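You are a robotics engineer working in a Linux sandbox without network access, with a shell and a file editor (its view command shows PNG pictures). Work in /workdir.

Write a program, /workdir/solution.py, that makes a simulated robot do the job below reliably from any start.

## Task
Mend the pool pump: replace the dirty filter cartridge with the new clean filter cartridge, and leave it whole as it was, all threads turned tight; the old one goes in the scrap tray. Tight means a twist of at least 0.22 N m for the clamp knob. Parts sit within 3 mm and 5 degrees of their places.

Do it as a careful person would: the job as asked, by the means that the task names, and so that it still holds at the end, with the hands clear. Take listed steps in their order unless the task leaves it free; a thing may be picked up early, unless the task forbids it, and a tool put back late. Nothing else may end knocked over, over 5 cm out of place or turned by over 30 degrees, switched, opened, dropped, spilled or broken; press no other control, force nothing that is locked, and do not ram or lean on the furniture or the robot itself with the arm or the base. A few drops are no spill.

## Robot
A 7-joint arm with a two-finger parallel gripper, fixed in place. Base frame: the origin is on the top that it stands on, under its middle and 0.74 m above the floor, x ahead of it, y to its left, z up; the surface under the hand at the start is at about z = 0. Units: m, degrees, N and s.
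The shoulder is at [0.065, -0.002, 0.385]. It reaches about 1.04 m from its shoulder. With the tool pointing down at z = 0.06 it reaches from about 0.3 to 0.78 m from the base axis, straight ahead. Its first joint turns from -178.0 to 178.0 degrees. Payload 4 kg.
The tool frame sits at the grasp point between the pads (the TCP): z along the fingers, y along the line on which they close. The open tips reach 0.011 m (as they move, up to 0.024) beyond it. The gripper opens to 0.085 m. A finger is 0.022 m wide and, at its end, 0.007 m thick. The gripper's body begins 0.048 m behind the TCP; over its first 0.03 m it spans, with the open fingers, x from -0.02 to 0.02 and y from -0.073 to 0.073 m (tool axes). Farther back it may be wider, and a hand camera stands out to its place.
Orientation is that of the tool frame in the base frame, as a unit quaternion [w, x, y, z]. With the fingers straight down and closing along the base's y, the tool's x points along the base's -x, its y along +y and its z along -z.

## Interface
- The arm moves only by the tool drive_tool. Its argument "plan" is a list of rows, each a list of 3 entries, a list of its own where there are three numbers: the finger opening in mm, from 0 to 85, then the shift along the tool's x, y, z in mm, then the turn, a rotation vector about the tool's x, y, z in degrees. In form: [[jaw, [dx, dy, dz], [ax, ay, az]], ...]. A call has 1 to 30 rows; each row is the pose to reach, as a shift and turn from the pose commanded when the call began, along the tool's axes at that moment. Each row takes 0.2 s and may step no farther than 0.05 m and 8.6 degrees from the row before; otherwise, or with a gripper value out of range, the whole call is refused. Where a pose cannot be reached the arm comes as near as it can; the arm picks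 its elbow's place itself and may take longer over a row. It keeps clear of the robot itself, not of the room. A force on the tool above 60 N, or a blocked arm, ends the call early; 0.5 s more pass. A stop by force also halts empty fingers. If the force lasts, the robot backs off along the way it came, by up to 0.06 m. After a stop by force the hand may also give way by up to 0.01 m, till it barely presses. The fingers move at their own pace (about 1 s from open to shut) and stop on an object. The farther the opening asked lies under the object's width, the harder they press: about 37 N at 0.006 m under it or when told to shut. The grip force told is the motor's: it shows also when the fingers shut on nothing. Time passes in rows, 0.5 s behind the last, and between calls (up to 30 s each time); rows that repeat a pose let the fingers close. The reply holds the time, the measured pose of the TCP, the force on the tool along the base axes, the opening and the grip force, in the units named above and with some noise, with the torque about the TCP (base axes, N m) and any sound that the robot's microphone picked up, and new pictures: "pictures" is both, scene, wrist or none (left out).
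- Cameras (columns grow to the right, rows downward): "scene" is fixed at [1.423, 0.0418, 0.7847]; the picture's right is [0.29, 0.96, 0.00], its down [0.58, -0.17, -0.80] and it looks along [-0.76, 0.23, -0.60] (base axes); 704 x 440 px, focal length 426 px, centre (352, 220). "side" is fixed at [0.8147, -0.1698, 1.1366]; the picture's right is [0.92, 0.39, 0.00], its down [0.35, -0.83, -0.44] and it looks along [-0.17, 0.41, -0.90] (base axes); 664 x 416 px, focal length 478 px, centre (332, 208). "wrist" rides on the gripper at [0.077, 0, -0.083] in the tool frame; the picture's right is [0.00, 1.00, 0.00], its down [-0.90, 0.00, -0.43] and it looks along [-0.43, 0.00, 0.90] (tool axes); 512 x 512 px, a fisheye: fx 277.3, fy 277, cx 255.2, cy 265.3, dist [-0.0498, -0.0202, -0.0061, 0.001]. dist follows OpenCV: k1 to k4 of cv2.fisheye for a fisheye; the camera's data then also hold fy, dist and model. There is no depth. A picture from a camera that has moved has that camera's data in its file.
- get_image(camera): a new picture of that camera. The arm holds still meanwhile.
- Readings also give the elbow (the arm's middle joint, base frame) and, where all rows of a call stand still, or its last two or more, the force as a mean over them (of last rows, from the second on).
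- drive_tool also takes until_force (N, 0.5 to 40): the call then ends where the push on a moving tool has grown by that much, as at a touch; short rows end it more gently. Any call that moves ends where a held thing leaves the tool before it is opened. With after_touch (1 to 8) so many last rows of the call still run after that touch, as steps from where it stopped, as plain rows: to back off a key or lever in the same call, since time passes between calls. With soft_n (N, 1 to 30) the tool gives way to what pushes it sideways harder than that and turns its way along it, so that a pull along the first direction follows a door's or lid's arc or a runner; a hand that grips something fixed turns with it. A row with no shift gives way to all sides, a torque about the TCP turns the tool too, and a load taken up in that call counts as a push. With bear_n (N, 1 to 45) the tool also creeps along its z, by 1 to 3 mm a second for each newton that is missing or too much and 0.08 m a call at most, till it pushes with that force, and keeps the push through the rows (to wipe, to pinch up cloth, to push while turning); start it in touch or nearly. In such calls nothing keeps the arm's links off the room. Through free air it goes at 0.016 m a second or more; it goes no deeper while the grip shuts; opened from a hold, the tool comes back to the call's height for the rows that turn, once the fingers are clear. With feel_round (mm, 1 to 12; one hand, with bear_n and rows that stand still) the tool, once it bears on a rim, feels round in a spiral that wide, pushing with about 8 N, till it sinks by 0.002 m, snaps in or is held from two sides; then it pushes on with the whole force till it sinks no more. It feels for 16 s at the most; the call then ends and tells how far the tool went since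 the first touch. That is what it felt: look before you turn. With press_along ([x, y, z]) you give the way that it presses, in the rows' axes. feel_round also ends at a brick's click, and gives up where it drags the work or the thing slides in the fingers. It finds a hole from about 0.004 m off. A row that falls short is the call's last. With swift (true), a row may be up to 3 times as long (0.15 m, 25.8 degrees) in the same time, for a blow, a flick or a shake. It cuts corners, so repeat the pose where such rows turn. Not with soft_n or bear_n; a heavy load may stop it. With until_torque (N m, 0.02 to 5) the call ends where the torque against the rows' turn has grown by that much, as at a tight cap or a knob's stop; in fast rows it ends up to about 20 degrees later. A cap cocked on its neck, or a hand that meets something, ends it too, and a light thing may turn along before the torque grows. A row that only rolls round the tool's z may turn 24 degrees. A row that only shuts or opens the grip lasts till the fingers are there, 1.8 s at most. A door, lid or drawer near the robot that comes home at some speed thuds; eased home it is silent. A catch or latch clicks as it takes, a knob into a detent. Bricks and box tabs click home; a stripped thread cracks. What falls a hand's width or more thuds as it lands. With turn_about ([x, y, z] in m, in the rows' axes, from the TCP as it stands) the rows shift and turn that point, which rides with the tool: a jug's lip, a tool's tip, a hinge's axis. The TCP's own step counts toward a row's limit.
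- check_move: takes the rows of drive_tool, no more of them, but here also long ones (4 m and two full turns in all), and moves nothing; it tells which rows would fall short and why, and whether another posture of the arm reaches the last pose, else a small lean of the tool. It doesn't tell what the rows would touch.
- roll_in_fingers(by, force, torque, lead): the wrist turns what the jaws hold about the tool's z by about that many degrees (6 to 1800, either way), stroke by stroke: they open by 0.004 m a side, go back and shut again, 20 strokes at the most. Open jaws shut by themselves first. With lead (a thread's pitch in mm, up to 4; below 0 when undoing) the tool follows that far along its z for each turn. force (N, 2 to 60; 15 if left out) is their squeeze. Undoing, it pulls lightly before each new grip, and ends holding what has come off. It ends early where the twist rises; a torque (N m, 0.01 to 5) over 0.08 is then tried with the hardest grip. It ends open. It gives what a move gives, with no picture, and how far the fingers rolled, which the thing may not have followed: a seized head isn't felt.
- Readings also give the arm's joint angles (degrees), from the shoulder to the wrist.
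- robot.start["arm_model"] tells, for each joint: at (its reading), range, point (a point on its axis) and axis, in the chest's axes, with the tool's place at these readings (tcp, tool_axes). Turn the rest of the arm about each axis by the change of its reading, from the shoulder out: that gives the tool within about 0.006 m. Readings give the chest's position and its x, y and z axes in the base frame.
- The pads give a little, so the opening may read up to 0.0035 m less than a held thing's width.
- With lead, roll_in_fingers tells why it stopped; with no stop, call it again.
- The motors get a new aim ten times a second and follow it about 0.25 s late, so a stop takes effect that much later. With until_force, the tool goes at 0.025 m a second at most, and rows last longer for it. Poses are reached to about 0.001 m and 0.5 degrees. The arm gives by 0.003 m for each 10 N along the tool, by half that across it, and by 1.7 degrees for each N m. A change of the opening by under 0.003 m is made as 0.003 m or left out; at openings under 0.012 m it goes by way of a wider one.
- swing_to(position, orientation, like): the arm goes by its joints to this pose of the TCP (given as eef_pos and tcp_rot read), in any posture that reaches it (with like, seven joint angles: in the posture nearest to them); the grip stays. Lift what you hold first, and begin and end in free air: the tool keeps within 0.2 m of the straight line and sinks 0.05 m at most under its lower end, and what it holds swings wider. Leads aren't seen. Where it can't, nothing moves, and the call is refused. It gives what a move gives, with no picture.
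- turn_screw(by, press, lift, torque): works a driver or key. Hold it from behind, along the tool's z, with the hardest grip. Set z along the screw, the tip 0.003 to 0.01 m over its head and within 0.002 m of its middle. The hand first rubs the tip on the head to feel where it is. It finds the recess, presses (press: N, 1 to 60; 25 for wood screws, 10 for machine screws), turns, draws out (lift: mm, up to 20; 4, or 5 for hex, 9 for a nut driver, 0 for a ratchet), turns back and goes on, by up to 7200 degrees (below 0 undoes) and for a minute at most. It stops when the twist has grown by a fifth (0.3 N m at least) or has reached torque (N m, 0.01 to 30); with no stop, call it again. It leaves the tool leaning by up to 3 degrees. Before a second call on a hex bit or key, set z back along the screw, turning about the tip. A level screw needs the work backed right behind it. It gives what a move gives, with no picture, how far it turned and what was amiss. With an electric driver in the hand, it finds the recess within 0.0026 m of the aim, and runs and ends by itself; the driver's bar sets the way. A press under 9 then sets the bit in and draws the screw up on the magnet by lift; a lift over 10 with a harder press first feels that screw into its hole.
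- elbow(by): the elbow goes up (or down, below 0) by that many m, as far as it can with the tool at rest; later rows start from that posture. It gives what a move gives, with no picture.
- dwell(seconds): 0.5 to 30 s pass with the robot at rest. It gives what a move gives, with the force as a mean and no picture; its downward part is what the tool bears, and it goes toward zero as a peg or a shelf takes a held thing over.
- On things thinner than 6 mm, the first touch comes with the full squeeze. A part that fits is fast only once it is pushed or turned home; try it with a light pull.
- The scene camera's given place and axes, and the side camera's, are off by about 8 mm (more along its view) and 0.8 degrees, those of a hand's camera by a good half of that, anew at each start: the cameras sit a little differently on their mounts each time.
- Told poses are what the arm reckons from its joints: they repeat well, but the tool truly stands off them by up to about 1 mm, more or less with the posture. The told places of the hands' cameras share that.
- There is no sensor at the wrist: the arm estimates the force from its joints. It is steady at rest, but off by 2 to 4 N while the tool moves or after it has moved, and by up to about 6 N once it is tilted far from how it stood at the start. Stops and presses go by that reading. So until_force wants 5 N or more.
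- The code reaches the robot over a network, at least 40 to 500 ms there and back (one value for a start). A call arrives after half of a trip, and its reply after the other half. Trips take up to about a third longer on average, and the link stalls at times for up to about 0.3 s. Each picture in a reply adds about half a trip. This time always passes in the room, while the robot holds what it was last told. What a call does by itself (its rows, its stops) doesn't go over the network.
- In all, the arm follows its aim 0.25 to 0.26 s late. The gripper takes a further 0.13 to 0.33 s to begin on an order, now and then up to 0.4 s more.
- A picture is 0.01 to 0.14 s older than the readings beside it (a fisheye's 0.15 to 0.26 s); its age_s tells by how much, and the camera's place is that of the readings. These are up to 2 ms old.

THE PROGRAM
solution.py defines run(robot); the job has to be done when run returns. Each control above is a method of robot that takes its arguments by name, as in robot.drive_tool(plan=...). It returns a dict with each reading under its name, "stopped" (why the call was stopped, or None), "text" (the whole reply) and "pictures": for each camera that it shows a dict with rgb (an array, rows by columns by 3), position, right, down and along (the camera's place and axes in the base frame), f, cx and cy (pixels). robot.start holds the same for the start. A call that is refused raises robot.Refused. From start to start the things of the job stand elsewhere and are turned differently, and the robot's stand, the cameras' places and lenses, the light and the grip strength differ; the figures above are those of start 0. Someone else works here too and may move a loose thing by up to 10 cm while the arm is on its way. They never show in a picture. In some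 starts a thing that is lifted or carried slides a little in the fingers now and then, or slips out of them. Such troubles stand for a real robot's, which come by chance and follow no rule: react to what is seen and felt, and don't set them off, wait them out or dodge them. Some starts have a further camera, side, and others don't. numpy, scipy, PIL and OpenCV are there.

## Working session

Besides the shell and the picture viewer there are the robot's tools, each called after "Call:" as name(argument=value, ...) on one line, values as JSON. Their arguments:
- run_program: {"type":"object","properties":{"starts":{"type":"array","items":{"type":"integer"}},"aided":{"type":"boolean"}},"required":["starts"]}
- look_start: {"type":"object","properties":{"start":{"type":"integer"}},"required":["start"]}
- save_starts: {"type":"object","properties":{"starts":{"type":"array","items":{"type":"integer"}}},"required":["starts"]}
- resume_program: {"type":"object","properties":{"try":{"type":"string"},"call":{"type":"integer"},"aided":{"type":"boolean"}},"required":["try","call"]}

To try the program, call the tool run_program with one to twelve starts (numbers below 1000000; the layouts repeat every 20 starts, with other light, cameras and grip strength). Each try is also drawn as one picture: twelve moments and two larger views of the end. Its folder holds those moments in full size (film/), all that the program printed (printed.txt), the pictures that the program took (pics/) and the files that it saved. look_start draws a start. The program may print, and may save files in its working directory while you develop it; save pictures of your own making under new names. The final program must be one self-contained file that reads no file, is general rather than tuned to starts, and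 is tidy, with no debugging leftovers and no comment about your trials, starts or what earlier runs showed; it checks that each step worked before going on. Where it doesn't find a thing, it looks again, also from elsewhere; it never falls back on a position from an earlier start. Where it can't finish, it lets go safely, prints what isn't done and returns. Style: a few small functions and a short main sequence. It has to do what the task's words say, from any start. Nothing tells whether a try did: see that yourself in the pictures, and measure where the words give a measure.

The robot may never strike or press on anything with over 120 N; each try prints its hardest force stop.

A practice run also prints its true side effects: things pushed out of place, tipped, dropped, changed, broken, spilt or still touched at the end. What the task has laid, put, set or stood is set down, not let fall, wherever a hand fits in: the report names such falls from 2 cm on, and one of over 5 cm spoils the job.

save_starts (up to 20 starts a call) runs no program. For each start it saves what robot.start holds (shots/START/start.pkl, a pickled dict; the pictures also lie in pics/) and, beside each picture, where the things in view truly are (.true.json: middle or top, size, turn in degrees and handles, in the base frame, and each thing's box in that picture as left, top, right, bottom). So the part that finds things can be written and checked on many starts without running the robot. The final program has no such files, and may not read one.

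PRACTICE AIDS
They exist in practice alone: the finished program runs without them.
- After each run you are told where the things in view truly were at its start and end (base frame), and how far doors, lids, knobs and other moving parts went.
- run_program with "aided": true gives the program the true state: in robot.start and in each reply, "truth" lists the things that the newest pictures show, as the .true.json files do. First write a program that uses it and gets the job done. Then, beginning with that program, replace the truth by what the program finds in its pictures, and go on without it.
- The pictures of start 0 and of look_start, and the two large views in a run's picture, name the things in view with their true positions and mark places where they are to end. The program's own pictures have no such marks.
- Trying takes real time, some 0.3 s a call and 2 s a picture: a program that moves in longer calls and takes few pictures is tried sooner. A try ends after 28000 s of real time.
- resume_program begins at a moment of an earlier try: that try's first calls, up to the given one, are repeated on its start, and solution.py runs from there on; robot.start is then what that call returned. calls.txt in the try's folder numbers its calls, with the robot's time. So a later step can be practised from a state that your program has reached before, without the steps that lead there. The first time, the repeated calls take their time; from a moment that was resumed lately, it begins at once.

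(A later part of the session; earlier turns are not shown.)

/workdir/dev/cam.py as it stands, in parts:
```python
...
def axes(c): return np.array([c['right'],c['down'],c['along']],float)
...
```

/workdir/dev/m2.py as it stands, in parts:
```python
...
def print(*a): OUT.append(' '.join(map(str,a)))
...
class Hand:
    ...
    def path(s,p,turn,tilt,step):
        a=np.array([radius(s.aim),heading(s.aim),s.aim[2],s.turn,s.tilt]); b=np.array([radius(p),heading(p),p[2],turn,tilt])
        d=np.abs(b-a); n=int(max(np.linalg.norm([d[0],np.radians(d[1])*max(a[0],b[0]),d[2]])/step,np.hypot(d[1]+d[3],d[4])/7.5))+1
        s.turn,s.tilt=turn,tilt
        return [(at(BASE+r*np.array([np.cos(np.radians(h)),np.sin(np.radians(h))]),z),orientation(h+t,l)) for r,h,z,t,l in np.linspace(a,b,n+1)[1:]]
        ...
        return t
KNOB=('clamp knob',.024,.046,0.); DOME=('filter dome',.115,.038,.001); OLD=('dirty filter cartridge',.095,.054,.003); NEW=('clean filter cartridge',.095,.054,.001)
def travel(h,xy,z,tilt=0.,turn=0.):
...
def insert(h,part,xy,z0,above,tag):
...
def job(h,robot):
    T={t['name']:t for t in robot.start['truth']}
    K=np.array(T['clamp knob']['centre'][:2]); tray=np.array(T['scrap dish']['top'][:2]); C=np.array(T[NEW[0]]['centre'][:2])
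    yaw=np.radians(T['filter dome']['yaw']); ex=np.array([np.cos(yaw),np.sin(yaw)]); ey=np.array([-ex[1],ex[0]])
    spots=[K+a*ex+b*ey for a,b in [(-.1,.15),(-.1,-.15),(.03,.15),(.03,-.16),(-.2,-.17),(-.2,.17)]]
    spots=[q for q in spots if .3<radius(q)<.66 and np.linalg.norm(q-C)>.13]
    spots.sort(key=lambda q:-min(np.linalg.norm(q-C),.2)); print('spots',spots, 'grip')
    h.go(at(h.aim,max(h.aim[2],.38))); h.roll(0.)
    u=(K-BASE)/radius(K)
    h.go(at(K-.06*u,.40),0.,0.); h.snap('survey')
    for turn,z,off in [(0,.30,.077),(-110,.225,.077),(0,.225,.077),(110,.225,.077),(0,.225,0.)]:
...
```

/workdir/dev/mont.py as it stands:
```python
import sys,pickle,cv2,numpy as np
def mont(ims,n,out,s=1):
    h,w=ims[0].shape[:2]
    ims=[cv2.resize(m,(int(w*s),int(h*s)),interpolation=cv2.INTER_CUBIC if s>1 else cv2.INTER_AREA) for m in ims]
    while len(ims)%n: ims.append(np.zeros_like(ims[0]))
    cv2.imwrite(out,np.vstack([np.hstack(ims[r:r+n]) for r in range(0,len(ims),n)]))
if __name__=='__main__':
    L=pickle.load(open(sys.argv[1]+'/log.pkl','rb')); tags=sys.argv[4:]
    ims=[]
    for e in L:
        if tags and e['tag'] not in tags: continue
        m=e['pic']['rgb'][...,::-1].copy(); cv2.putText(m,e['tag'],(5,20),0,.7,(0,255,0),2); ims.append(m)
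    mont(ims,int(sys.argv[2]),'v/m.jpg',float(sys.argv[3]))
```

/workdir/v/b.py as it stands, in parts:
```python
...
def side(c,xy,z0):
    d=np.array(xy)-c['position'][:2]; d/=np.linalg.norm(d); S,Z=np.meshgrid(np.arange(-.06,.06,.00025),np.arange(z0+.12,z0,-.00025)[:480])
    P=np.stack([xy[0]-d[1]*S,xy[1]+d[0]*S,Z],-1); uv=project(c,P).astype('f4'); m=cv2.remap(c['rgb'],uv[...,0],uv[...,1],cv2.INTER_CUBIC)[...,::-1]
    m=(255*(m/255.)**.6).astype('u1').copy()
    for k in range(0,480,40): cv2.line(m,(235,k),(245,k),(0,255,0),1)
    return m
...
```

View /workdir/v/m.jpg

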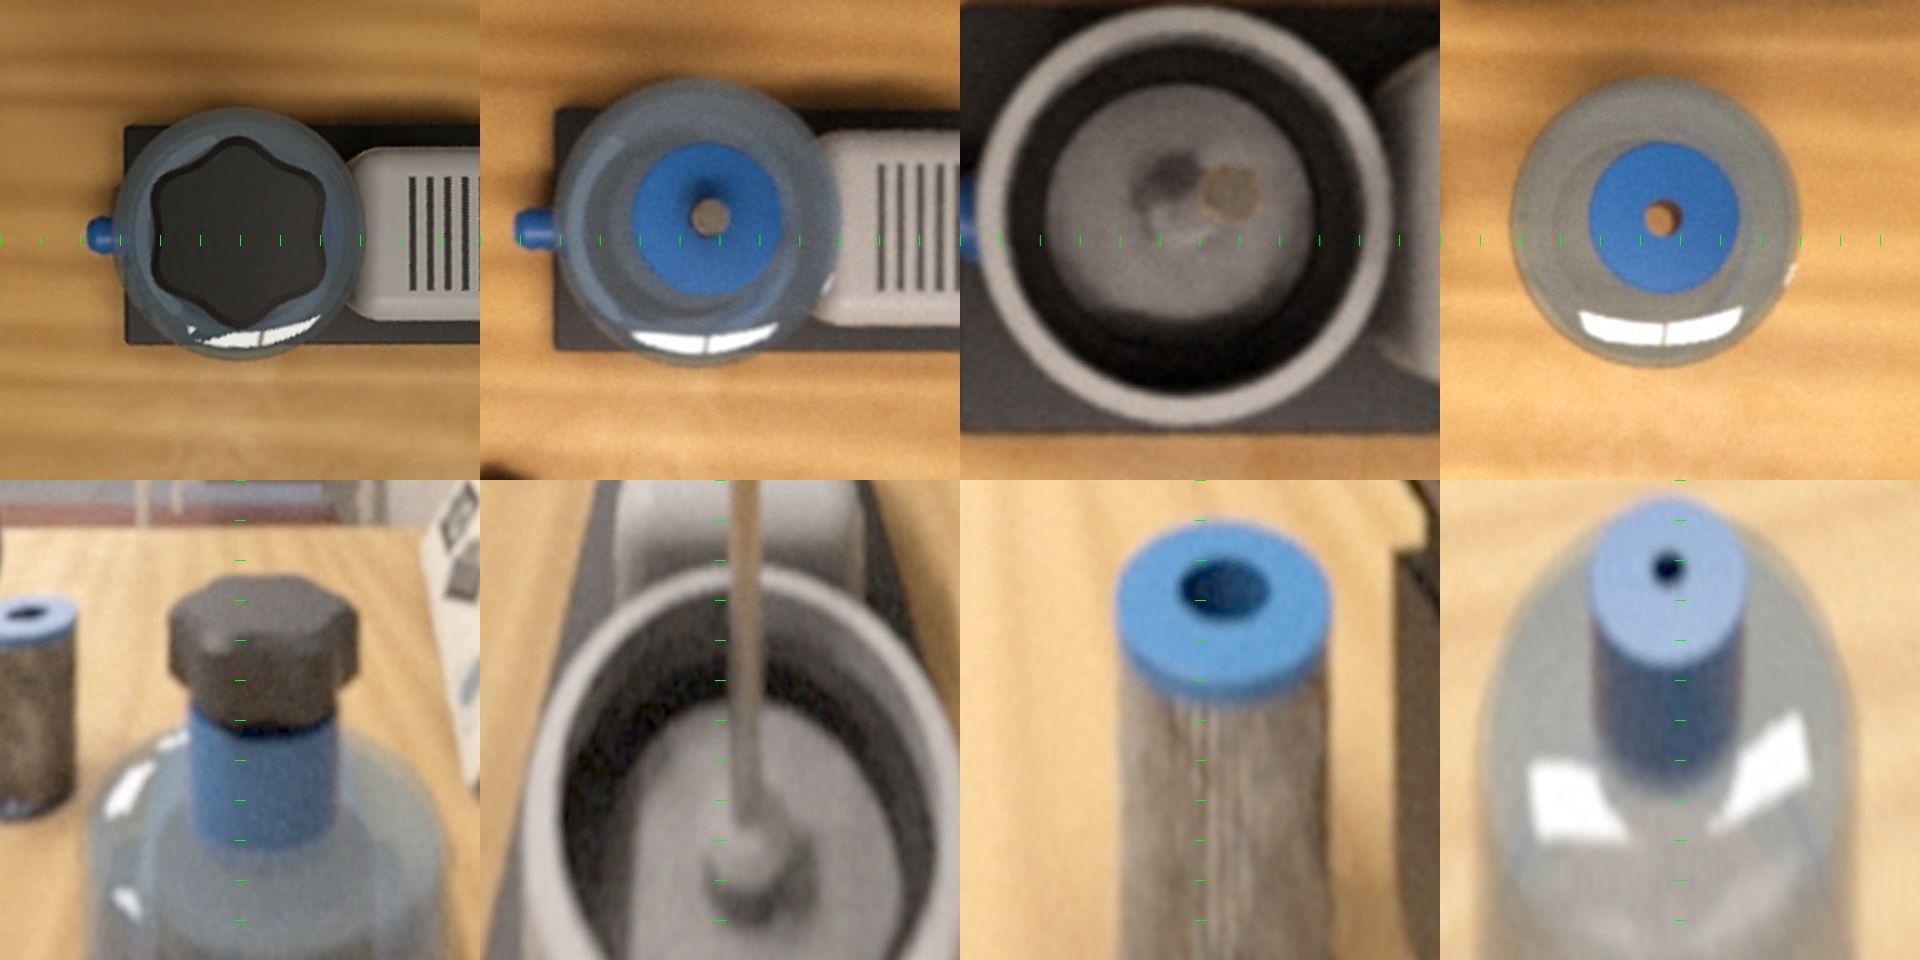

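```bash
cd /workdir; cat > dev/vis.py <<'E'
import cv2, numpy as np
from dataclasses import dataclass
from scipy.optimize import least_squares
from scipy.spatial.transform import Rotation as Rot
UP=np.array([0,0,1.])
def at(xy,z): return np.array([xy[0],xy[1],z])
def ramp(x,a,b): return np.clip((x-a)/(b-a),0,1)
FAR,NEAR,ALL=1,-1,0
@dataclass(frozen=True)
class Shape:
    name:str; bands:tuple; rims:tuple=(); lobes:float=0.; height:float=0.; width:float=0.
KNOB=Shape('clamp knob',
   (('dark',.02,0,.018,1),('dark',.02,.029,.036,-1)),
   (('-light',.0222,.0222,FAR),),.0016,.024,.045)
DOME=Shape('filter dome',
   (('blue',.115,.008,.017,1),('blue',.115,.022,.03,-1)),
   (('blue',.115,.019,FAR),('-blue',.115,.0047,ALL)),0,.115,.037)
NEW=Shape('clean filter cartridge',
   (('blue',.095,.015,.025,1),('blue',.095,.031,.038,-1)),
   (('blue',.095,.027,FAR),('blue',.089,.027,NEAR),('-light',.095,.0115,ALL)),0,.095,.054)
BOWL=Shape('bowl',(('pale',.06,.046,.052,1),('pale',.06,.036,.043,-1)),(('-light',.06,.046,ALL),('light',.06,.052,FAR)))
ROD=Shape('rod',(('blue',.16,.01,.017,1),('blue',.16,.022,.03,-1)),(('-blue',.171,.004,FAR),('blue',.16,.019,FAR)))
TRAY=Shape('scrap dish',(('red',.02,0,.07,1),('red',.02,.11,.13,-1)))
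class View:
    def __init__(s,pic,mount=np.zeros(6)):
        s.pic=pic; s.place(mount)
        r,g,b=np.moveaxis(cv2.GaussianBlur(pic['rgb'].astype('f4'),(0,0),.7),2,0)
        light=(r+g+b)/3; blue=(b-r)/(b+r+10); red=(r-g)/(r+g+10)
        wood=ramp(blue,-.17,-.25)*ramp(red,.27,.22)
        level=np.median(light[wood>.5]) if wood.max()>.5 else 128
        grey=ramp(blue,-.22,-.14)*ramp(blue,.25,.15)
        s.edge={'light':np.log(light+20),'blue':2*np.clip(blue,0,.6)}
        s.tone={'blue':ramp(blue,.17,.3),'red':ramp(red,.28,.36),'wood':wood,'dark':grey*ramp(light/level,.62,.48)*(light>6),'pale':grey*ramp(light/level,.55,.75)}
    def place(s,mount):
        told=np.array([s.pic[k] for k in ('right','down','along')],float)
        s.eye=s.pic['position']+mount[:3]@told; s.axes=Rot.from_rotvec(mount[3:]).as_matrix()@told
        return s
    def bend(s,t):
        return t*np.polyval([*s.pic['dist'][::-1],1],t*t) if 'dist' in s.pic else np.tan(np.minimum(t,1.5))
    def pixel(s,P):
        c=s.pic; q=(P-s.eye)@s.axes.T; r=np.hypot(q[...,0],q[...,1])+1e-9
        k=s.bend(np.minimum(np.arctan2(r,q[...,2]),1.4))/r
        return np.stack([c['cx']+c['f']*k*q[...,0],c['cy']+c.get('fy',c['f'])*k*q[...,1]],-1)
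    def sample(s,image,P):
        uv=s.pixel(P).astype('f4'); return cv2.remap(image.astype('f4'),uv[...,0],uv[...,1],cv2.INTER_LINEAR)
    def rays(s,P):
        return (P-s.eye)@s.axes.T
    def onto(s,rays,z):
        d=rays@s.axes; return s.eye+d*((z-s.eye[2])/d[:,2])[:,None]
def grid(centre,span,res):
    k=np.arange(-int(span/res),int(span/res)+1)*res
    return np.stack(np.meshgrid(centre[0]+k,centre[1]+k,indexing='ij'),-1)
def match(view,shape,base,G):
    res=G[1,0,0]-G[0,0,0]; total=0
    for tone,z,r0,r1,w in shape.bands:
        r=np.linalg.norm(grid((0,0),r1,res),axis=2); K=((r>=r0)&(r<=r1)).astype('f4')
        m=view.sample(view.tone[tone],np.dstack([G,np.full(G.shape[:2],base+z)]))
        total=total+w*cv2.filter2D(m,-1,K/K.sum(),borderType=cv2.BORDER_REPLICATE)
    return total
def rim_radius(shape,r,angle,phase): return r+shape.lobes*np.cos(6*(angle-phase))
def edges(view,shape,pose,reach):
    found=[]; asked=0; s=np.arange(-reach,reach,.0002)
    for tone,z,r,side in shape.rims:
        a=np.linspace(0,2*np.pi,72,endpoint=False); n=np.stack([np.cos(a),np.sin(a),0*a],1)
        P=pose[:3]+z*UP+n*rim_radius(shape,r,a,pose[3])[:,None]
        keep=side*np.sum(n*(P-view.eye),1)>=0
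        if not keep.any(): continue
        line=P[keep,None]+np.maximum(s,-r)[None,:,None]*n[keep,None]
        v=view.sample(view.edge[tone.lstrip('-')],line)*(-1 if tone[0]=='-' else 1)
        drop=v[:,:-6]-v[:,6:]; i=cv2.GaussianBlur(drop,(7,1),0).argmax(1); k=np.arange(len(i))
        good=(drop[k,i]>.08)&(i>0)&(i<drop.shape[1]-1); asked+=len(i)
        found.append((view.rays(line[k,i+3][good]),z,r))
    return found,asked
def misfit(view,shape,found,pose):
    out=[]
    for rays,z,r in found:
        d=view.onto(rays,pose[2]+z)-pose[:3]
        out.append(np.hypot(d[:,0],d[:,1])-rim_radius(shape,r,np.arctan2(d[:,1],d[:,0]),pose[3]))
    return np.concatenate(out)*1000
def solve(f,x0): return least_squares(f,x0,loss='cauchy',f_scale=.3,x_scale='jac',max_nfev=40).x
def fit(view,shape,foot,free=(0,1,3)):
    pose=np.append(foot,0.); free=list(free)
    def moved(x): q=pose.copy(); q[free]=x; return q
    for k,reach in enumerate((.005,.003,.002)):
        found,asked=edges(view,shape,pose,reach)
        if sum(len(f[0]) for f in found)<10: return pose,0.
        cost=lambda x: misfit(view,shape,found,moved(x))
        starts=[np.append(pose[free][:-1],p) for p in (0,.35,.7)] if shape.lobes and k==0 else [pose[free]]
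        pose=moved(min((solve(cost,x) for x in starts),key=lambda x:np.minimum(np.abs(cost(x)),1).sum()))
    return pose,np.sum(np.abs(cost(pose[free]))<.7)/asked
def spot(view,shape,near,span,res=.002):
    G=grid(near,span+.04,res); S=match(view,shape,near[2],G)-9*(np.linalg.norm(G-near[:2],axis=2)>span)
    i=np.unravel_index(S.argmax(),S.shape); return at(G[i],near[2]),S[i]
def calibrate(views,poses):
    x=np.concatenate([np.zeros(6),np.mean(poses,0)[:2],[poses[0][3]]]); z=poses[0][2]
    for k in range(3):
        found=[edges(v,KNOB,p,.003 if k==0 else .002)[0] for v,p in zip(views,poses)]
        pose=lambda x: np.array([x[6],x[7],z,x[8]])
        cost=lambda x: np.concatenate([misfit(v.place(x[:6]),KNOB,f,pose(x)) for v,f in zip(views,found)]+[x[:3]/.02,x[3:6]/.02])
        if k==0: x=least_squares(cost,x,x_scale='jac',loss='soft_l1').x
        x=solve(cost,x); poses=[pose(x)]*len(views); r=cost(x)
    return x[:6],poses[0],r
E
cat > dev/ev1.py <<'E'
import sys,pickle,glob,time; sys.path.insert(0,'dev')
from vis import *
np.set_printoptions(precision=2,suppress=True,linewidth=200)
M={}
for d in sorted(glob.glob('runs/00[78]_*')):
    L=pickle.load(open(d+'/log.pkl','rb')); C=[e for e in L if e['tag']=='cal']; K=at(C[0]['truth']['clamp knob']['centre'],.16)
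    t=time.time(); V=[View(e['pic']) for e in C]; S=[spot(v,KNOB,K,.03) for v in V]; F=[fit(v,KNOB,s[0]) for v,s in zip(V,S)]
    m,p,r=calibrate(V,[f[0] for f in F]); M[d]=m
    print(d[9:],np.array([s[1] for s in S]),np.array([f[1] for f in F]),m[:3]*1e3,np.degrees(m[3:]),(p[:2]-K[:2])*1e3,'rms %.2f med %.2f'%(np.sqrt(np.mean(r**2)),np.median(r)),'%.1fs'%(time.time()-t))
pickle.dump(M,open('v/mounts.pkl','wb'))
E
python3 dev/ev1.py
```

```text
start0 [0.78 0.73 0.87 0.95 0.98] [1.   0.97 0.99 1.   1.  ] [-1.92 -2.7  -1.96] [-0.25 -0.91  0.06] [-0.5  -1.17] rms 0.17 med -0.00 0.2s
start10 [0.8  0.79 0.87 0.95 0.99] [0.9  0.58 0.51 0.88 1.  ] [-0.76  1.55  3.57] [-0.33  0.35  0.19] [0.62 0.74] rms 0.18 med 0.00 0.2s
start13 [0.87 0.9  0.9  0.79 0.97] [1.   0.72 0.82 0.6  0.81] [ 2.13 -4.09 -4.6 ] [ 0.85  0.37 -0.65] [-1.9   0.44] rms 0.24 med 0.00 0.2s
start18 [0.8  0.88 0.9  0.92 1.  ] [0.9  0.56 0.6  0.89 1.  ] [-0.07 -1.44  2.32] [ 0.07 -0.17  0.05] [-0.7   0.26] rms 0.22 med -0.00 0.2s
start2 [0.8  0.66 0.85 0.93 1.  ] [0.76 0.43 0.44 0.36 0.59] [-3.27  3.86 -4.3 ] [ 0.16 -0.1   0.01] [ 1.48 -0.42] rms 0.21 med -0.01 0.2s
start6 [0.72 0.84 0.85 0.63 0.95] [0.39 0.36 0.32 0.32 0.63] [  0.38   5.39 -12.85] [-0.17 -0.08  0.09] [-0.07 -2.08] rms 0.18 med 0.00 0.2s
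start1 [0.79 0.88 0.89 0.94 0.99] [0.53 0.4  0.43 0.44 0.6 ] [ 1.77 -4.01 -8.91] [ 0.4   0.27 -0.2 ] [ 0.13 -0.51] rms 0.18 med -0.00 0.2s
start11 [0.88 0.66 0.91 0.91 0.99] [0.4  0.33 0.4  0.38 0.53] [ -2.91  -0.48 -11.85] [-0.1  -0.32  0.57] [ 0.27 -1.53] rms 0.21 med 0.00 0.2s
start12 [0.79 0.82 0.88 0.92 1.  ] [0.99 0.97 1.   0.88 0.98] [-2.91 -1.4  -2.19] [ 0.25 -0.02 -0.07] [ 0.18 -0.54] rms 0.23 med -0.00 0.2s
start15 [0.66 0.91 0.88 0.62 0.89] [0.31 0.33 0.39 0.47 0.53] [ 0.22 -0.99 -8.07] [ 0.77  0.66 -1.02] [ 0.37 -0.48] rms 0.22 med -0.01 0.2s
start16 [0.71 0.94 0.96 0.42 0.91] [1.   1.   1.   0.99 0.93] [-4.86  2.53  1.71] [-0.01 -1.22  0.63] [ 1.42 -0.02] rms 0.18 med 0.01 0.1s
start17 [0.88 0.8  0.93 0.92 0.96] [0.97 0.97 0.94 0.29 1.  ] [1.46 0.41 0.83] [-0.23  0.28 -0.25] [-0.46  0.66] rms 0.27 med 0.01 0.2s
start19 [0.82 0.79 0.92 0.93 1.  ] [0.93 0.62 0.72 0.54 0.86] [-0.67 -2.5  -4.65] [-0.14 -0.24 -0.38] [-0.45 -0.53] rms 0.20 med -0.01 0.2s
start3 [0.76 0.75 0.85 0.93 1.  ] [1.   0.97 0.96 1.   1.  ] [ 5.07 -0.61 -1.97] [-0.29  0.27 -0.02] [0.29 0.37] rms 0.14 med 0.00 0.2s
start4 [0.75 0.75 0.85 0.97 0.99] [1.   0.97 0.96 0.99 1.  ] [-1.61  4.4   1.52] [-0.77 -0.54  0.63] [-1.4   1.67] rms 0.35 med -0.02 0.2s
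start5 [0.69 0.78 0.84 0.95 0.99] [0.58 0.51 0.5  0.89 1.  ] [-3.92 -1.04  4.11] [-0.15 -0.01 -0.36] [-0.84  1.3 ] rms 0.31 med -0.01 0.2s
start8 [0.74 0.68 0.88 0.94 1.  ] [0.56 0.38 0.21 0.43 0.66] [-0.86  3.34 -5.68] [-0.29 -0.63  0.01] [ 0.08 -1.47] rms 0.21 med 0.00 0.2s
start9 [0.89 0.91 0.94 0.61 0.96] [0.56 0.53 0.44 0.24 0.77] [ 2.02 -1.09  4.49] [ 0.77 -0.41  0.12] [-0.03 -0.92] rms 0.19 med -0.00 0.2s
```

```bash
cd /workdir && ls && ls dev runs && cat dev/vis.py && cat dev/ev1.py
```

```text
dev
pics
runs
shots
solution.py
start0
v
dev:
an1.py
cam.py
e1.py
e2.py
e3.py
e4.py
e5.py
ev1.py
lib.py
m1.py
m2.py
mont.py
mont2.py
vis.py

runs:
002_start7
003_start7
004_start7
005_start7
006_start7
007_start0
007_start10
007_start13
007_start18
007_start2
007_start6
008_start1
008_start11
008_start12
008_start15
008_start16
008_start17
008_start19
008_start3
008_start4
008_start5
008_start8
008_start9
import cv2, numpy as np
from dataclasses import dataclass
from scipy.optimize import least_squares
from scipy.spatial.transform import Rotation as Rot
UP=np.array([0,0,1.])
def at(xy,z): return np.array([xy[0],xy[1],z])
def ramp(x,a,b): return np.clip((x-a)/(b-a),0,1)
FAR,NEAR,ALL=1,-1,0
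@dataclass(frozen=True)
class Shape:
    name:str; bands:tuple; rims:tuple=(); lobes:float=0.; height:float=0.; width:float=0.
KNOB=Shape('clamp knob',
   (('dark',.02,0,.018,1),('dark',.02,.029,.036,-1)),
   (('-light',.0222,.0222,FAR),),.0016,.024,.045)
DOME=Shape('filter dome',
   (('blue',.115,.008,.017,1),('blue',.115,.022,.03,-1)),
   (('blue',.115,.019,FAR),('-blue',.115,.0047,ALL)),0,.115,.037)
NEW=Shape('clean filter cartridge',
   (('blue',.095,.015,.025,1),('blue',.095,.031,.038,-1)),
   (('blue',.095,.027,FAR),('blue',.089,.027,NEAR),('-light',.095,.0115,ALL)),0,.095,.054)
BOWL=Shape('bowl',(('pale',.06,.046,.052,1),('pale',.06,.036,.043,-1)),(('-light',.06,.046,ALL),('light',.06,.052,FAR)))
ROD=Shape('rod',(('blue',.16,.01,.017,1),('blue',.16,.022,.03,-1)),(('-blue',.171,.004,FAR),('blue',.16,.019,FAR)))
TRAY=Shape('scrap dish',(('red',.02,0,.07,1),('red',.02,.11,.13,-1)))
class View:
    def __init__(s,pic,mount=np.zeros(6)):
        s.pic=pic; s.place(mount)
        r,g,b=np.moveaxis(cv2.GaussianBlur(pic['rgb'].astype('f4'),(0,0),.7),2,0)
        light=(r+g+b)/3; blue=(b-r)/(b+r+10); red=(r-g)/(r+g+10)
        wood=ramp(blue,-.17,-.25)*ramp(red,.27,.22)
        level=np.median(light[wood>.5]) if wood.max()>.5 else 128
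        grey=ramp(blue,-.22,-.14)*ramp(blue,.25,.15)
        s.edge={'light':np.log(light+20),'blue':2*np.clip(blue,0,.6)}
        s.tone={'blue':ramp(blue,.17,.3),'red':ramp(red,.28,.36),'wood':wood,'dark':grey*ramp(light/level,.62,.48)*(light>6),'pale':grey*ramp(light/level,.55,.75)}
    def place(s,mount):
        told=np.array([s.pic[k] for k in ('right','down','along')],float)
        s.eye=s.pic['position']+mount[:3]@told; s.axes=Rot.from_rotvec(mount[3:]).as_matrix()@told
        return s
    def bend(s,t):
        return t*np.polyval([*s.pic['dist'][::-1],1],t*t) if 'dist' in s.pic else np.tan(np.minimum(t,1.5))
    def pixel(s,P):
        c=s.pic; q=(P-s.eye)@s.axes.T; r=np.hypot(q[...,0],q[...,1])+1e-9
        k=s.bend(np.minimum(np.arctan2(r,q[...,2]),1.4))/r
        return np.stack([c['cx']+c['f']*k*q[...,0],c['cy']+c.get('fy',c['f'])*k*q[...,1]],-1)
    def sample(s,image,P):
        uv=s.pixel(P).astype('f4'); return cv2.remap(image.astype('f4'),uv[...,0],uv[...,1],cv2.INTER_LINEAR)
    def rays(s,P):
        return (P-s.eye)@s.axes.T
    def onto(s,rays,z):
        d=rays@s.axes; return s.eye+d*((z-s.eye[2])/d[:,2])[:,None]
def grid(centre,span,res):
    k=np.arange(-int(span/res),int(span/res)+1)*res
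    return np.stack(np.meshgrid(centre[0]+k,centre[1]+k,indexing='ij'),-1)
def match(view,shape,base,G):
    res=G[1,0,0]-G[0,0,0]; total=0
    for tone,z,r0,r1,w in shape.bands:
        r=np.linalg.norm(grid((0,0),r1,res),axis=2); K=((r>=r0)&(r<=r1)).astype('f4')
        m=view.sample(view.tone[tone],np.dstack([G,np.full(G.shape[:2],base+z)]))
        total=total+w*cv2.filter2D(m,-1,K/K.sum(),borderType=cv2.BORDER_REPLICATE)
    return total
def rim_radius(shape,r,angle,phase): return r+shape.lobes*np.cos(6*(angle-phase))
def edges(view,shape,pose,reach):
    found=[]; asked=0; s=np.arange(-reach,reach,.0002)
    for tone,z,r,side in shape.rims:
        a=np.linspace(0,2*np.pi,72,endpoint=False); n=np.stack([np.cos(a),np.sin(a),0*a],1)
        P=pose[:3]+z*UP+n*rim_radius(shape,r,a,pose[3])[:,None]
        keep=side*np.sum(n*(P-view.eye),1)>=0
        if not keep.any(): continue
        line=P[keep,None]+np.maximum(s,-r)[None,:,None]*n[keep,None]
        v=view.sample(view.edge[tone.lstrip('-')],line)*(-1 if tone[0]=='-' else 1)
        drop=v[:,:-6]-v[:,6:]; i=cv2.GaussianBlur(drop,(7,1),0).argmax(1); k=np.arange(len(i))
        good=(drop[k,i]>.08)&(i>0)&(i<drop.shape[1]-1); asked+=len(i)
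        found.append((view.rays(line[k,i+3][good]),z,r))
    return found,asked
def misfit(view,shape,found,pose):
    out=[]
    for rays,z,r in found:
        d=view.onto(rays,pose[2]+z)-pose[:3]
        out.append(np.hypot(d[:,0],d[:,1])-rim_radius(shape,r,np.arctan2(d[:,1],d[:,0]),pose[3]))
    return np.concatenate(out)*1000
def solve(f,x0): return least_squares(f,x0,loss='cauchy',f_scale=.3,x_scale='jac',max_nfev=40).x
def fit(view,shape,foot,free=(0,1,3)):
    pose=np.append(foot,0.); free=list(free)
    def moved(x): q=pose.copy(); q[free]=x; return q
    for k,reach in enumerate((.005,.003,.002)):
        found,asked=edges(view,shape,pose,reach)
        if sum(len(f[0]) for f in found)<10: return pose,0.
        cost=lambda x: misfit(view,shape,found,moved(x))
        starts=[np.append(pose[free][:-1],p) for p in (0,.35,.7)] if shape.lobes and k==0 else [pose[free]]
        pose=moved(min((solve(cost,x) for x in starts),key=lambda x:np.minimum(np.abs(cost(x)),1).sum()))
    return pose,np.sum(np.abs(cost(pose[free]))<.7)/asked
def spot(view,shape,near,span,res=.002):
    G=grid(near,span+.04,res); S=match(view,shape,near[2],G)-9*(np.linalg.norm(G-near[:2],axis=2)>span)
    i=np.unravel_index(S.argmax(),S.shape); return at(G[i],near[2]),S[i]
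def calibrate(views,poses):
    x=np.concatenate([np.zeros(6),np.mean(poses,0)[:2],[poses[0][3]]]); z=poses[0][2]
    for k in range(3):
        found=[edges(v,KNOB,p,.003 if k==0 else .002)[0] for v,p in zip(views,poses)]
        pose=lambda x: np.array([x[6],x[7],z,x[8]])
        cost=lambda x: np.concatenate([misfit(v.place(x[:6]),KNOB,f,pose(x)) for v,f in zip(views,found)]+[x[:3]/.02,x[3:6]/.02])
        if k==0: x=least_squares(cost,x,x_scale='jac',loss='soft_l1').x
        x=solve(cost,x); poses=[pose(x)]*len(views); r=cost(x)
    return x[:6],poses[0],r
import sys,pickle,glob,time; sys.path.insert(0,'dev')
from vis import *
np.set_printoptions(precision=2,suppress=True,linewidth=200)
M={}
for d in sorted(glob.glob('runs/00[78]_*')):
    L=pickle.load(open(d+'/log.pkl','rb')); C=[e for e in L if e['tag']=='cal']; K=at(C[0]['truth']['clamp knob']['centre'],.16)
    t=time.time(); V=[View(e['pic']) for e in C]; S=[spot(v,KNOB,K,.03) for v in V]; F=[fit(v,KNOB,s[0]) for v,s in zip(V,S)]
    m,p,r=calibrate(V,[f[0] for f in F]); M[d]=m
    print(d[9:],np.array([s[1] for s in S]),np.array([f[1] for f in F]),m[:3]*1e3,np.degrees(m[3:]),(p[:2]-K[:2])*1e3,'rms %.2f med %.2f'%(np.sqrt(np.mean(r**2)),np.median(r)),'%.1fs'%(time.time()-t))
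pickle.dump(M,open('v/mounts.pkl','wb'))
```

```bash
cd /workdir && cat dev/m2.py && cat dev/cam.py dev/mont2.py
```

```text
import numpy as np, cv2, pickle
from scipy.spatial.transform import Rotation as Rot
np.set_printoptions(precision=4,suppress=True,linewidth=200)
import builtins
OUT=[]
def print(*a): OUT.append(' '.join(map(str,a)))
BASE=np.array([.06,0.]); UP=np.array([0,0,1.]); TRAVEL=.305
def heading(p): return np.degrees(np.arctan2(p[1]-BASE[1],p[0]-BASE[0]))
def radius(p): return np.hypot(p[0]-BASE[0],p[1]-BASE[1])
def at(xy,z): return np.array([xy[0],xy[1],z])
def orientation(az,tilt): return Rot.from_euler('ZYX',[az,-tilt,180],degrees=True).as_matrix()
def lean_for(xy):
    r=radius(xy); return np.degrees(np.arcsin((r-np.clip(r,.265,.68))/.31))
class Hand:
    def __init__(s,robot):
        s.robot=robot; s.jaw=85.; s.log=[]; s.note(robot.start); s.sync()
        t=np.degrees(np.arctan2(s.R[1,0],s.R[0,0]))-heading(s.p); j=robot.start['joint angles'][6]
        s.turn=j+(t-j+180)%360-180; s.tilt=0.
    def note(s,o):
        s.o=o; s.p=np.array(o['eef_pos'],float); s.R=Rot.from_quat(np.roll(o['tcp_rot'],-1)).as_matrix(); s.width=o['grip_width']
        for l in o['text'].split('\n'):
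            if 'sound' in l or 'heard' in l: print('   SOUND',o['time'],l)
    def sync(s): s.aim,s.aimR=s.p.copy(),s.R.copy()
    def drive(s,poses,**kw):
        for i in range(0,len(poses),30):
            part=poses[i:i+30]
            plan=[[s.jaw,(s.aimR.T@(p-s.aim)*1000).tolist(),Rot.from_matrix(s.aimR.T@R).as_rotvec(degrees=True).tolist()] for p,R in part]
            s.note(s.robot.drive_tool(plan=plan,**kw)); st=s.o['stopped']
            if st:
                if "row's line" in st and 'until_force' in kw:
                    d=part[-1][0]-s.aim; s.aim=s.aim+d*(d@(s.p-s.aim))/(d@d)
                else: s.sync(); print('   STOP',s.o['time'],st)
                return st
            s.aim,s.aimR=part[-1]
    def path(s,p,turn,tilt,step):
        a=np.array([radius(s.aim),heading(s.aim),s.aim[2],s.turn,s.tilt]); b=np.array([radius(p),heading(p),p[2],turn,tilt])
        d=np.abs(b-a); n=int(max(np.linalg.norm([d[0],np.radians(d[1])*max(a[0],b[0]),d[2]])/step,np.hypot(d[1]+d[3],d[4])/7.5))+1
        s.turn,s.tilt=turn,tilt
        return [(at(BASE+r*np.array([np.cos(np.radians(h)),np.sin(np.radians(h))]),z),orientation(h+t,l)) for r,h,z,t,l in np.linspace(a,b,n+1)[1:]]
    def go(s,p,turn=None,tilt=None,step=.04,**kw):
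        st=s.drive(s.path(p,s.turn if turn is None else turn,s.tilt if tilt is None else tilt,step),**kw)
        if not st and np.linalg.norm(s.p-p)>.004: print('   SHORT',p,s.p,s.o['joint angles']); s.sync()
        return st
    def roll(s,turn,rate=23.5,**kw):
        n=int(abs(turn-s.turn)/rate)+1; h=heading(s.aim)
        poses=[(s.aim,s.aimR@Rot.from_euler('z',s.turn-t,degrees=True).as_matrix()) for t in np.linspace(s.turn,turn,n+1)[1:]]
        st=s.drive(poses,**kw); s.turn=turn
        if st:
            t=np.degrees(np.arctan2(s.R[1,0],s.R[0,0]))-h; j=s.o['joint angles'][6]; s.turn=j+(t-j+180)%360-180
        return st
    def grip(s,mm):
        s.jaw=float(mm); s.drive([(s.aim,s.aimR)]); return s.width
    def snap(s,tag,name=None):
        o=s.robot.get_image(camera='wrist'); T={t['name']:t for t in o['truth']}
        s.log.append(dict(tag=tag,pic=o['pictures']['wrist'],p=s.p.copy(),R=s.R.copy(),aim=s.aim.copy(),truth=T,w=s.width,t=s.o['time']))
        t=T.get(name)
        if getattr(s,'held',None) and s.jaw<45 and s.width<s.held[1]-.006:
            for k in range(2):
                s.robot.dwell(seconds=2); o=s.robot.get_image(camera='scene'); print('LOST',tag,s.held,[x for x in o['truth'] if x['name']==s.held[0]])
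            raise RuntimeError('lost '+tag)
        if s.jaw>55: s.held=None
        if name: print(tag,'t',s.o['time'],'w',s.width,'turn',round(s.turn),'rel',t and ((np.array(t['centre'])-s.p)*1e3).round(1),t and (t['centre'],t['yaw'],t['tilt']))
        return t
KNOB=('clamp knob',.024,.046,0.); DOME=('filter dome',.115,.038,.001); OLD=('dirty filter cartridge',.095,.054,.003); NEW=('clean filter cartridge',.095,.054,.001)
def travel(h,xy,z,tilt=0.,turn=0.):
    if h.aim[2]<TRAVEL-.01: h.go(at(h.aim,TRAVEL),step=.03)
    h.go(at(xy,TRAVEL),turn,tilt,step=.035)
    if abs(z-TRAVEL)>.001: h.go(at(xy,z),step=.03)
def pick(h,part,xy,z0,tilt=None,tag=''):
    name,H,W,dz=part
    for k in range(4):
        travel(h,xy,z0+H+.06,lean_for(xy) if tilt is None else tilt); h.grip(85)
        t=h.snap(tag+'hover',name)
        if np.linalg.norm(np.array(t['centre'][:2])-xy)<.004:
            st=h.go(at(t['centre'],z0+H+dz),step=.005,until_force=6); t=h.snap(tag+'at',name)
            if not st and np.linalg.norm(np.array(t['centre'][:2])-xy)<.004: break
        xy=np.array(t['centre'][:2])
    h.grip(W*1000-15); h.snap(tag+'grip',name); h.held=(name,h.width)
def lift(h,part,tag):
    z=h.aim[2]
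    h.go(h.aim+.03*UP,step=.008); h.snap(tag+'l1',part[0])
    h.go(at(h.aim,TRAVEL),step=.02); h.snap(tag+'l2',part[0])
def put(h,part,xy,z0,tag,opening=80):
    name,H,W,dz=part
    travel(h,xy,z0+H+dz+.025,h.tilt); h.snap(tag+'low',name)
    h.go(at(xy,z0+H+dz-.008),step=.004,until_force=6); h.snap(tag+'touch',name); h.grip(opening); h.go(h.aim+.05*UP,step=.02); h.snap(tag+'left',name)
def insert(h,part,xy,z0,above,tag):
    name,H,W,dz=part
    off=orientation(heading(xy),h.tilt)@[.077,0,-.083]
    travel(h,xy-off[:2]*.8,TRAVEL,h.tilt); h.snap(tag+'look',name)
    h.go(at(xy,TRAVEL)); t=h.snap(tag+'over',name)
    e=np.array(t['centre'][:2])-h.p[:2]
    h.go(at(xy-e,z0+H+dz+above),step=.02); print('   err',(h.p-h.aim)*1e3); h.snap(tag+'near',name)
    h.go(at(h.aim,z0+H+dz-.006),step=.004,until_force=6); t=h.snap(tag+'touch',name)
    if t['foot_top_z'][0]>z0+.002:
        print('   FEEL',h.drive([(h.aim,h.aimR)]*3,bear_n=8,feel_round=4,press_along=(h.aimR.T@-UP).tolist())); h.snap(tag+'felt',name)
def job(h,robot):
    T={t['name']:t for t in robot.start['truth']}
    K=np.array(T['clamp knob']['centre'][:2]); tray=np.array(T['scrap dish']['top'][:2]); C=np.array(T[NEW[0]]['centre'][:2])
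    yaw=np.radians(T['filter dome']['yaw']); ex=np.array([np.cos(yaw),np.sin(yaw)]); ey=np.array([-ex[1],ex[0]])
    spots=[K+a*ex+b*ey for a,b in [(-.1,.15),(-.1,-.15),(.03,.15),(.03,-.16),(-.2,-.17),(-.2,.17)]]
    spots=[q for q in spots if .3<radius(q)<.66 and np.linalg.norm(q-C)>.13]
    spots.sort(key=lambda q:-min(np.linalg.norm(q-C),.2)); print('spots',spots, 'grip')
    h.go(at(h.aim,max(h.aim[2],.38))); h.roll(0.)
    u=(K-BASE)/radius(K)
    h.go(at(K-.06*u,.40),0.,0.); h.snap('survey')
    for turn,z,off in [(0,.30,.077),(-110,.225,.077),(0,.225,.077),(110,.225,.077),(0,.225,0.)]:
        R=orientation(heading(K)+turn,0); h.go(at(K-off*R[:2,0],z),turn); h.snap('cal')
    h.grip(66); h.roll(-140.); h.go(at(K,.184),step=.015)
    for i in range(8):
        h.grip(30); h.roll(140.)
        t=h.snap('undo',KNOB[0]) if i in (0,6) else None
        if i==0:
            print('gripforce',h.o['gripper_force'])
            z=h.aim[2]; st=h.go(h.aim+.008*UP,step=.001,until_force=5); print('pull',st and st[:30],h.p[2]-z,h.o['ft_force']); h.snap('pull',KNOB[0]); h.go(at(K,z))
        if i==7: break
        h.grip(60); h.roll(-140.); h.go(at(K,.184+min(.0075,(i+1)*.00097)))
    st=h.go(h.aim+.012*UP,step=.002,until_force=5); print('off',st)
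    t=h.snap('koff',KNOB[0]); K=np.array(h.log[-1]['truth']['filter dome']['centre'][:2])
    h.go(at(h.aim,.23),step=.02); h.roll(0.); h.snap('kup',KNOB[0])
    put(h,KNOB,spots[0],0,'K1',66)
    pick(h,DOME,K,.045,0.,'D1'); lift(h,DOME,'D1'); put(h,DOME,spots[1],0,'D1',66)
    pick(h,OLD,K,.03,lean_for(tray),'O'); lift(h,OLD,'O'); put(h,OLD,tray,.004,'O')
    pick(h,NEW,C,0,None,'N'); lift(h,NEW,'N'); insert(h,NEW,K,.03,.03,'N'); h.grip(80); h.go(h.aim+.08*UP,step=.02); h.snap('Nleft',NEW[0])
    pick(h,DOME,spots[1],0,None,'D2'); lift(h,DOME,'D2'); insert(h,DOME,K,.045,.05,'D2'); h.grip(66); h.go(h.aim+.06*UP,step=.02); h.snap('D2left',DOME[0])
    pick(h,KNOB,spots[0],0,None,'K2'); lift(h,KNOB,'K2'); insert(h,KNOB,K,.1675,.012,'K2')
    h.go(h.aim-.001*UP); h.roll(-140.); z=h.aim[2]
    for i in range(10):
        h.grip(60); h.roll(140.); h.go(at(K,max(.184,.1915-(i+1)*.00097)),tilt=0.); h.grip(30)
        st=h.roll(-140.,until_torque=.3); print('stroke',i,h.turn,h.o['moment'],h.o['ft_force'])
        if st or i in (0,5): t=h.snap('do',KNOB[0])
        if st and t['foot_top_z'][0]<.1605: break
    def azim():
        c=h.robot.get_image(camera='wrist'); r=c['pictures']['wrist']['right']; return np.degrees(np.arctan2(r[1],r[0])),[t['yaw'] for t in c['truth'] if t['name']==KNOB[0]]
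    def twist(by):
        h.grip(60); h.roll(40.); h.go(at(K,.184),tilt=0.); h.grip(30); a0=azim(); m0=h.o['moment'][2]
        h.roll(40.-by,rate=2); a1=azim(); m1=h.o['moment'][2]; h.grip(60); a2=azim(); m2=h.o['moment'][2]
        print('TWIST',by,'knob',a0[1],a1[1],a2[1],'lag',round((a1[0]-a0[0]+by)/1.7,2),'relax',round((a1[0]-a2[0])/1.7,2),'Mz',m0,m1,m2,'d',round(m1-m2,2),round(m1-m0,2))
    for by in (6,6,6,6,6,12,25): twist(by)
    h.grip(66); h.go(at(K,.28)); h.snap('end',KNOB[0])
def run(robot):
    h=Hand(robot)
    try: job(h,robot)
    except Exception as e:
        import traceback; print(traceback.format_exc())
    pickle.dump(h.log,open('log.pkl','wb')); open('out.txt','w').write('\n'.join(OUT)); builtins.print([l[:300] for l in OUT if 'LOST' in l][-1:])
import numpy as np,cv2
def axes(c): return np.array([c['right'],c['down'],c['along']],float)
def project(c,P):
    q=(np.asarray(P,float)-c['position'])@axes(c).T
    if 'dist' in c:
        r=np.hypot(q[...,0],q[...,1])+1e-12; t=np.arctan2(r,q[...,2]); k=c['dist']
        s=t*(1+k[0]*t**2+k[1]*t**4+k[2]*t**6+k[3]*t**8)/r
    else: s=1/q[...,2]
    return np.stack([c['cx']+c['f']*s*q[...,0],c['cy']+c.get('fy',c['f'])*s*q[...,1]],-1)
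def ray(c,uv):
    uv=np.asarray(uv,float); x=(uv[...,0]-c['cx'])/c['f']; y=(uv[...,1]-c['cy'])/c.get('fy',c['f'])
    if 'dist' in c:
        d=np.hypot(x,y)+1e-12; t=d.copy(); k=c['dist']
        for _ in range(12): t=d/(1+k[0]*t**2+k[1]*t**4+k[2]*t**6+k[3]*t**8)
        v=np.stack([x/d*np.sin(t),y/d*np.sin(t),np.cos(t)],-1)
    else: v=np.stack([x,y,np.ones_like(x)],-1)
    return v@axes(c)
def ortho(c,z,x0,x1,y0,y1,res):
    X,Y=np.meshgrid(np.arange(x0,x1,res),np.arange(y1,y0,-res))
    uv=project(c,np.stack([X,Y,np.full_like(X,z)],-1)).astype('f4')
    return cv2.remap(c['rgb'],uv[...,0],uv[...,1],cv2.INTER_CUBIC)
import sys,pickle,cv2,numpy as np
from mont import mont
# usage: scale crop(x0,x1,y0,y1) tags(comma) dirs...
s=float(sys.argv[1]); x0,x1,y0,y1=map(int,sys.argv[2].split(',')); tags=sys.argv[3].split(','); ims=[]
for d in sys.argv[4:]:
    L=pickle.load(open(d+'/log.pkl','rb'))
    for t in tags:
        t,_,k=t.partition(':'); E=[e for e in L if e['tag']==t]
        m=E[int(k or 0)]['pic']['rgb'][y0:y1,x0:x1,::-1].copy() if E else np.zeros((y1-y0,x1-x0,3),'u1')
        cv2.putText(m,d.split('start')[-1]+' '+t,(3,12),0,.4,(0,255,0),1); ims.append(m)
mont(ims,len(tags),'v/m.jpg',s)
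```

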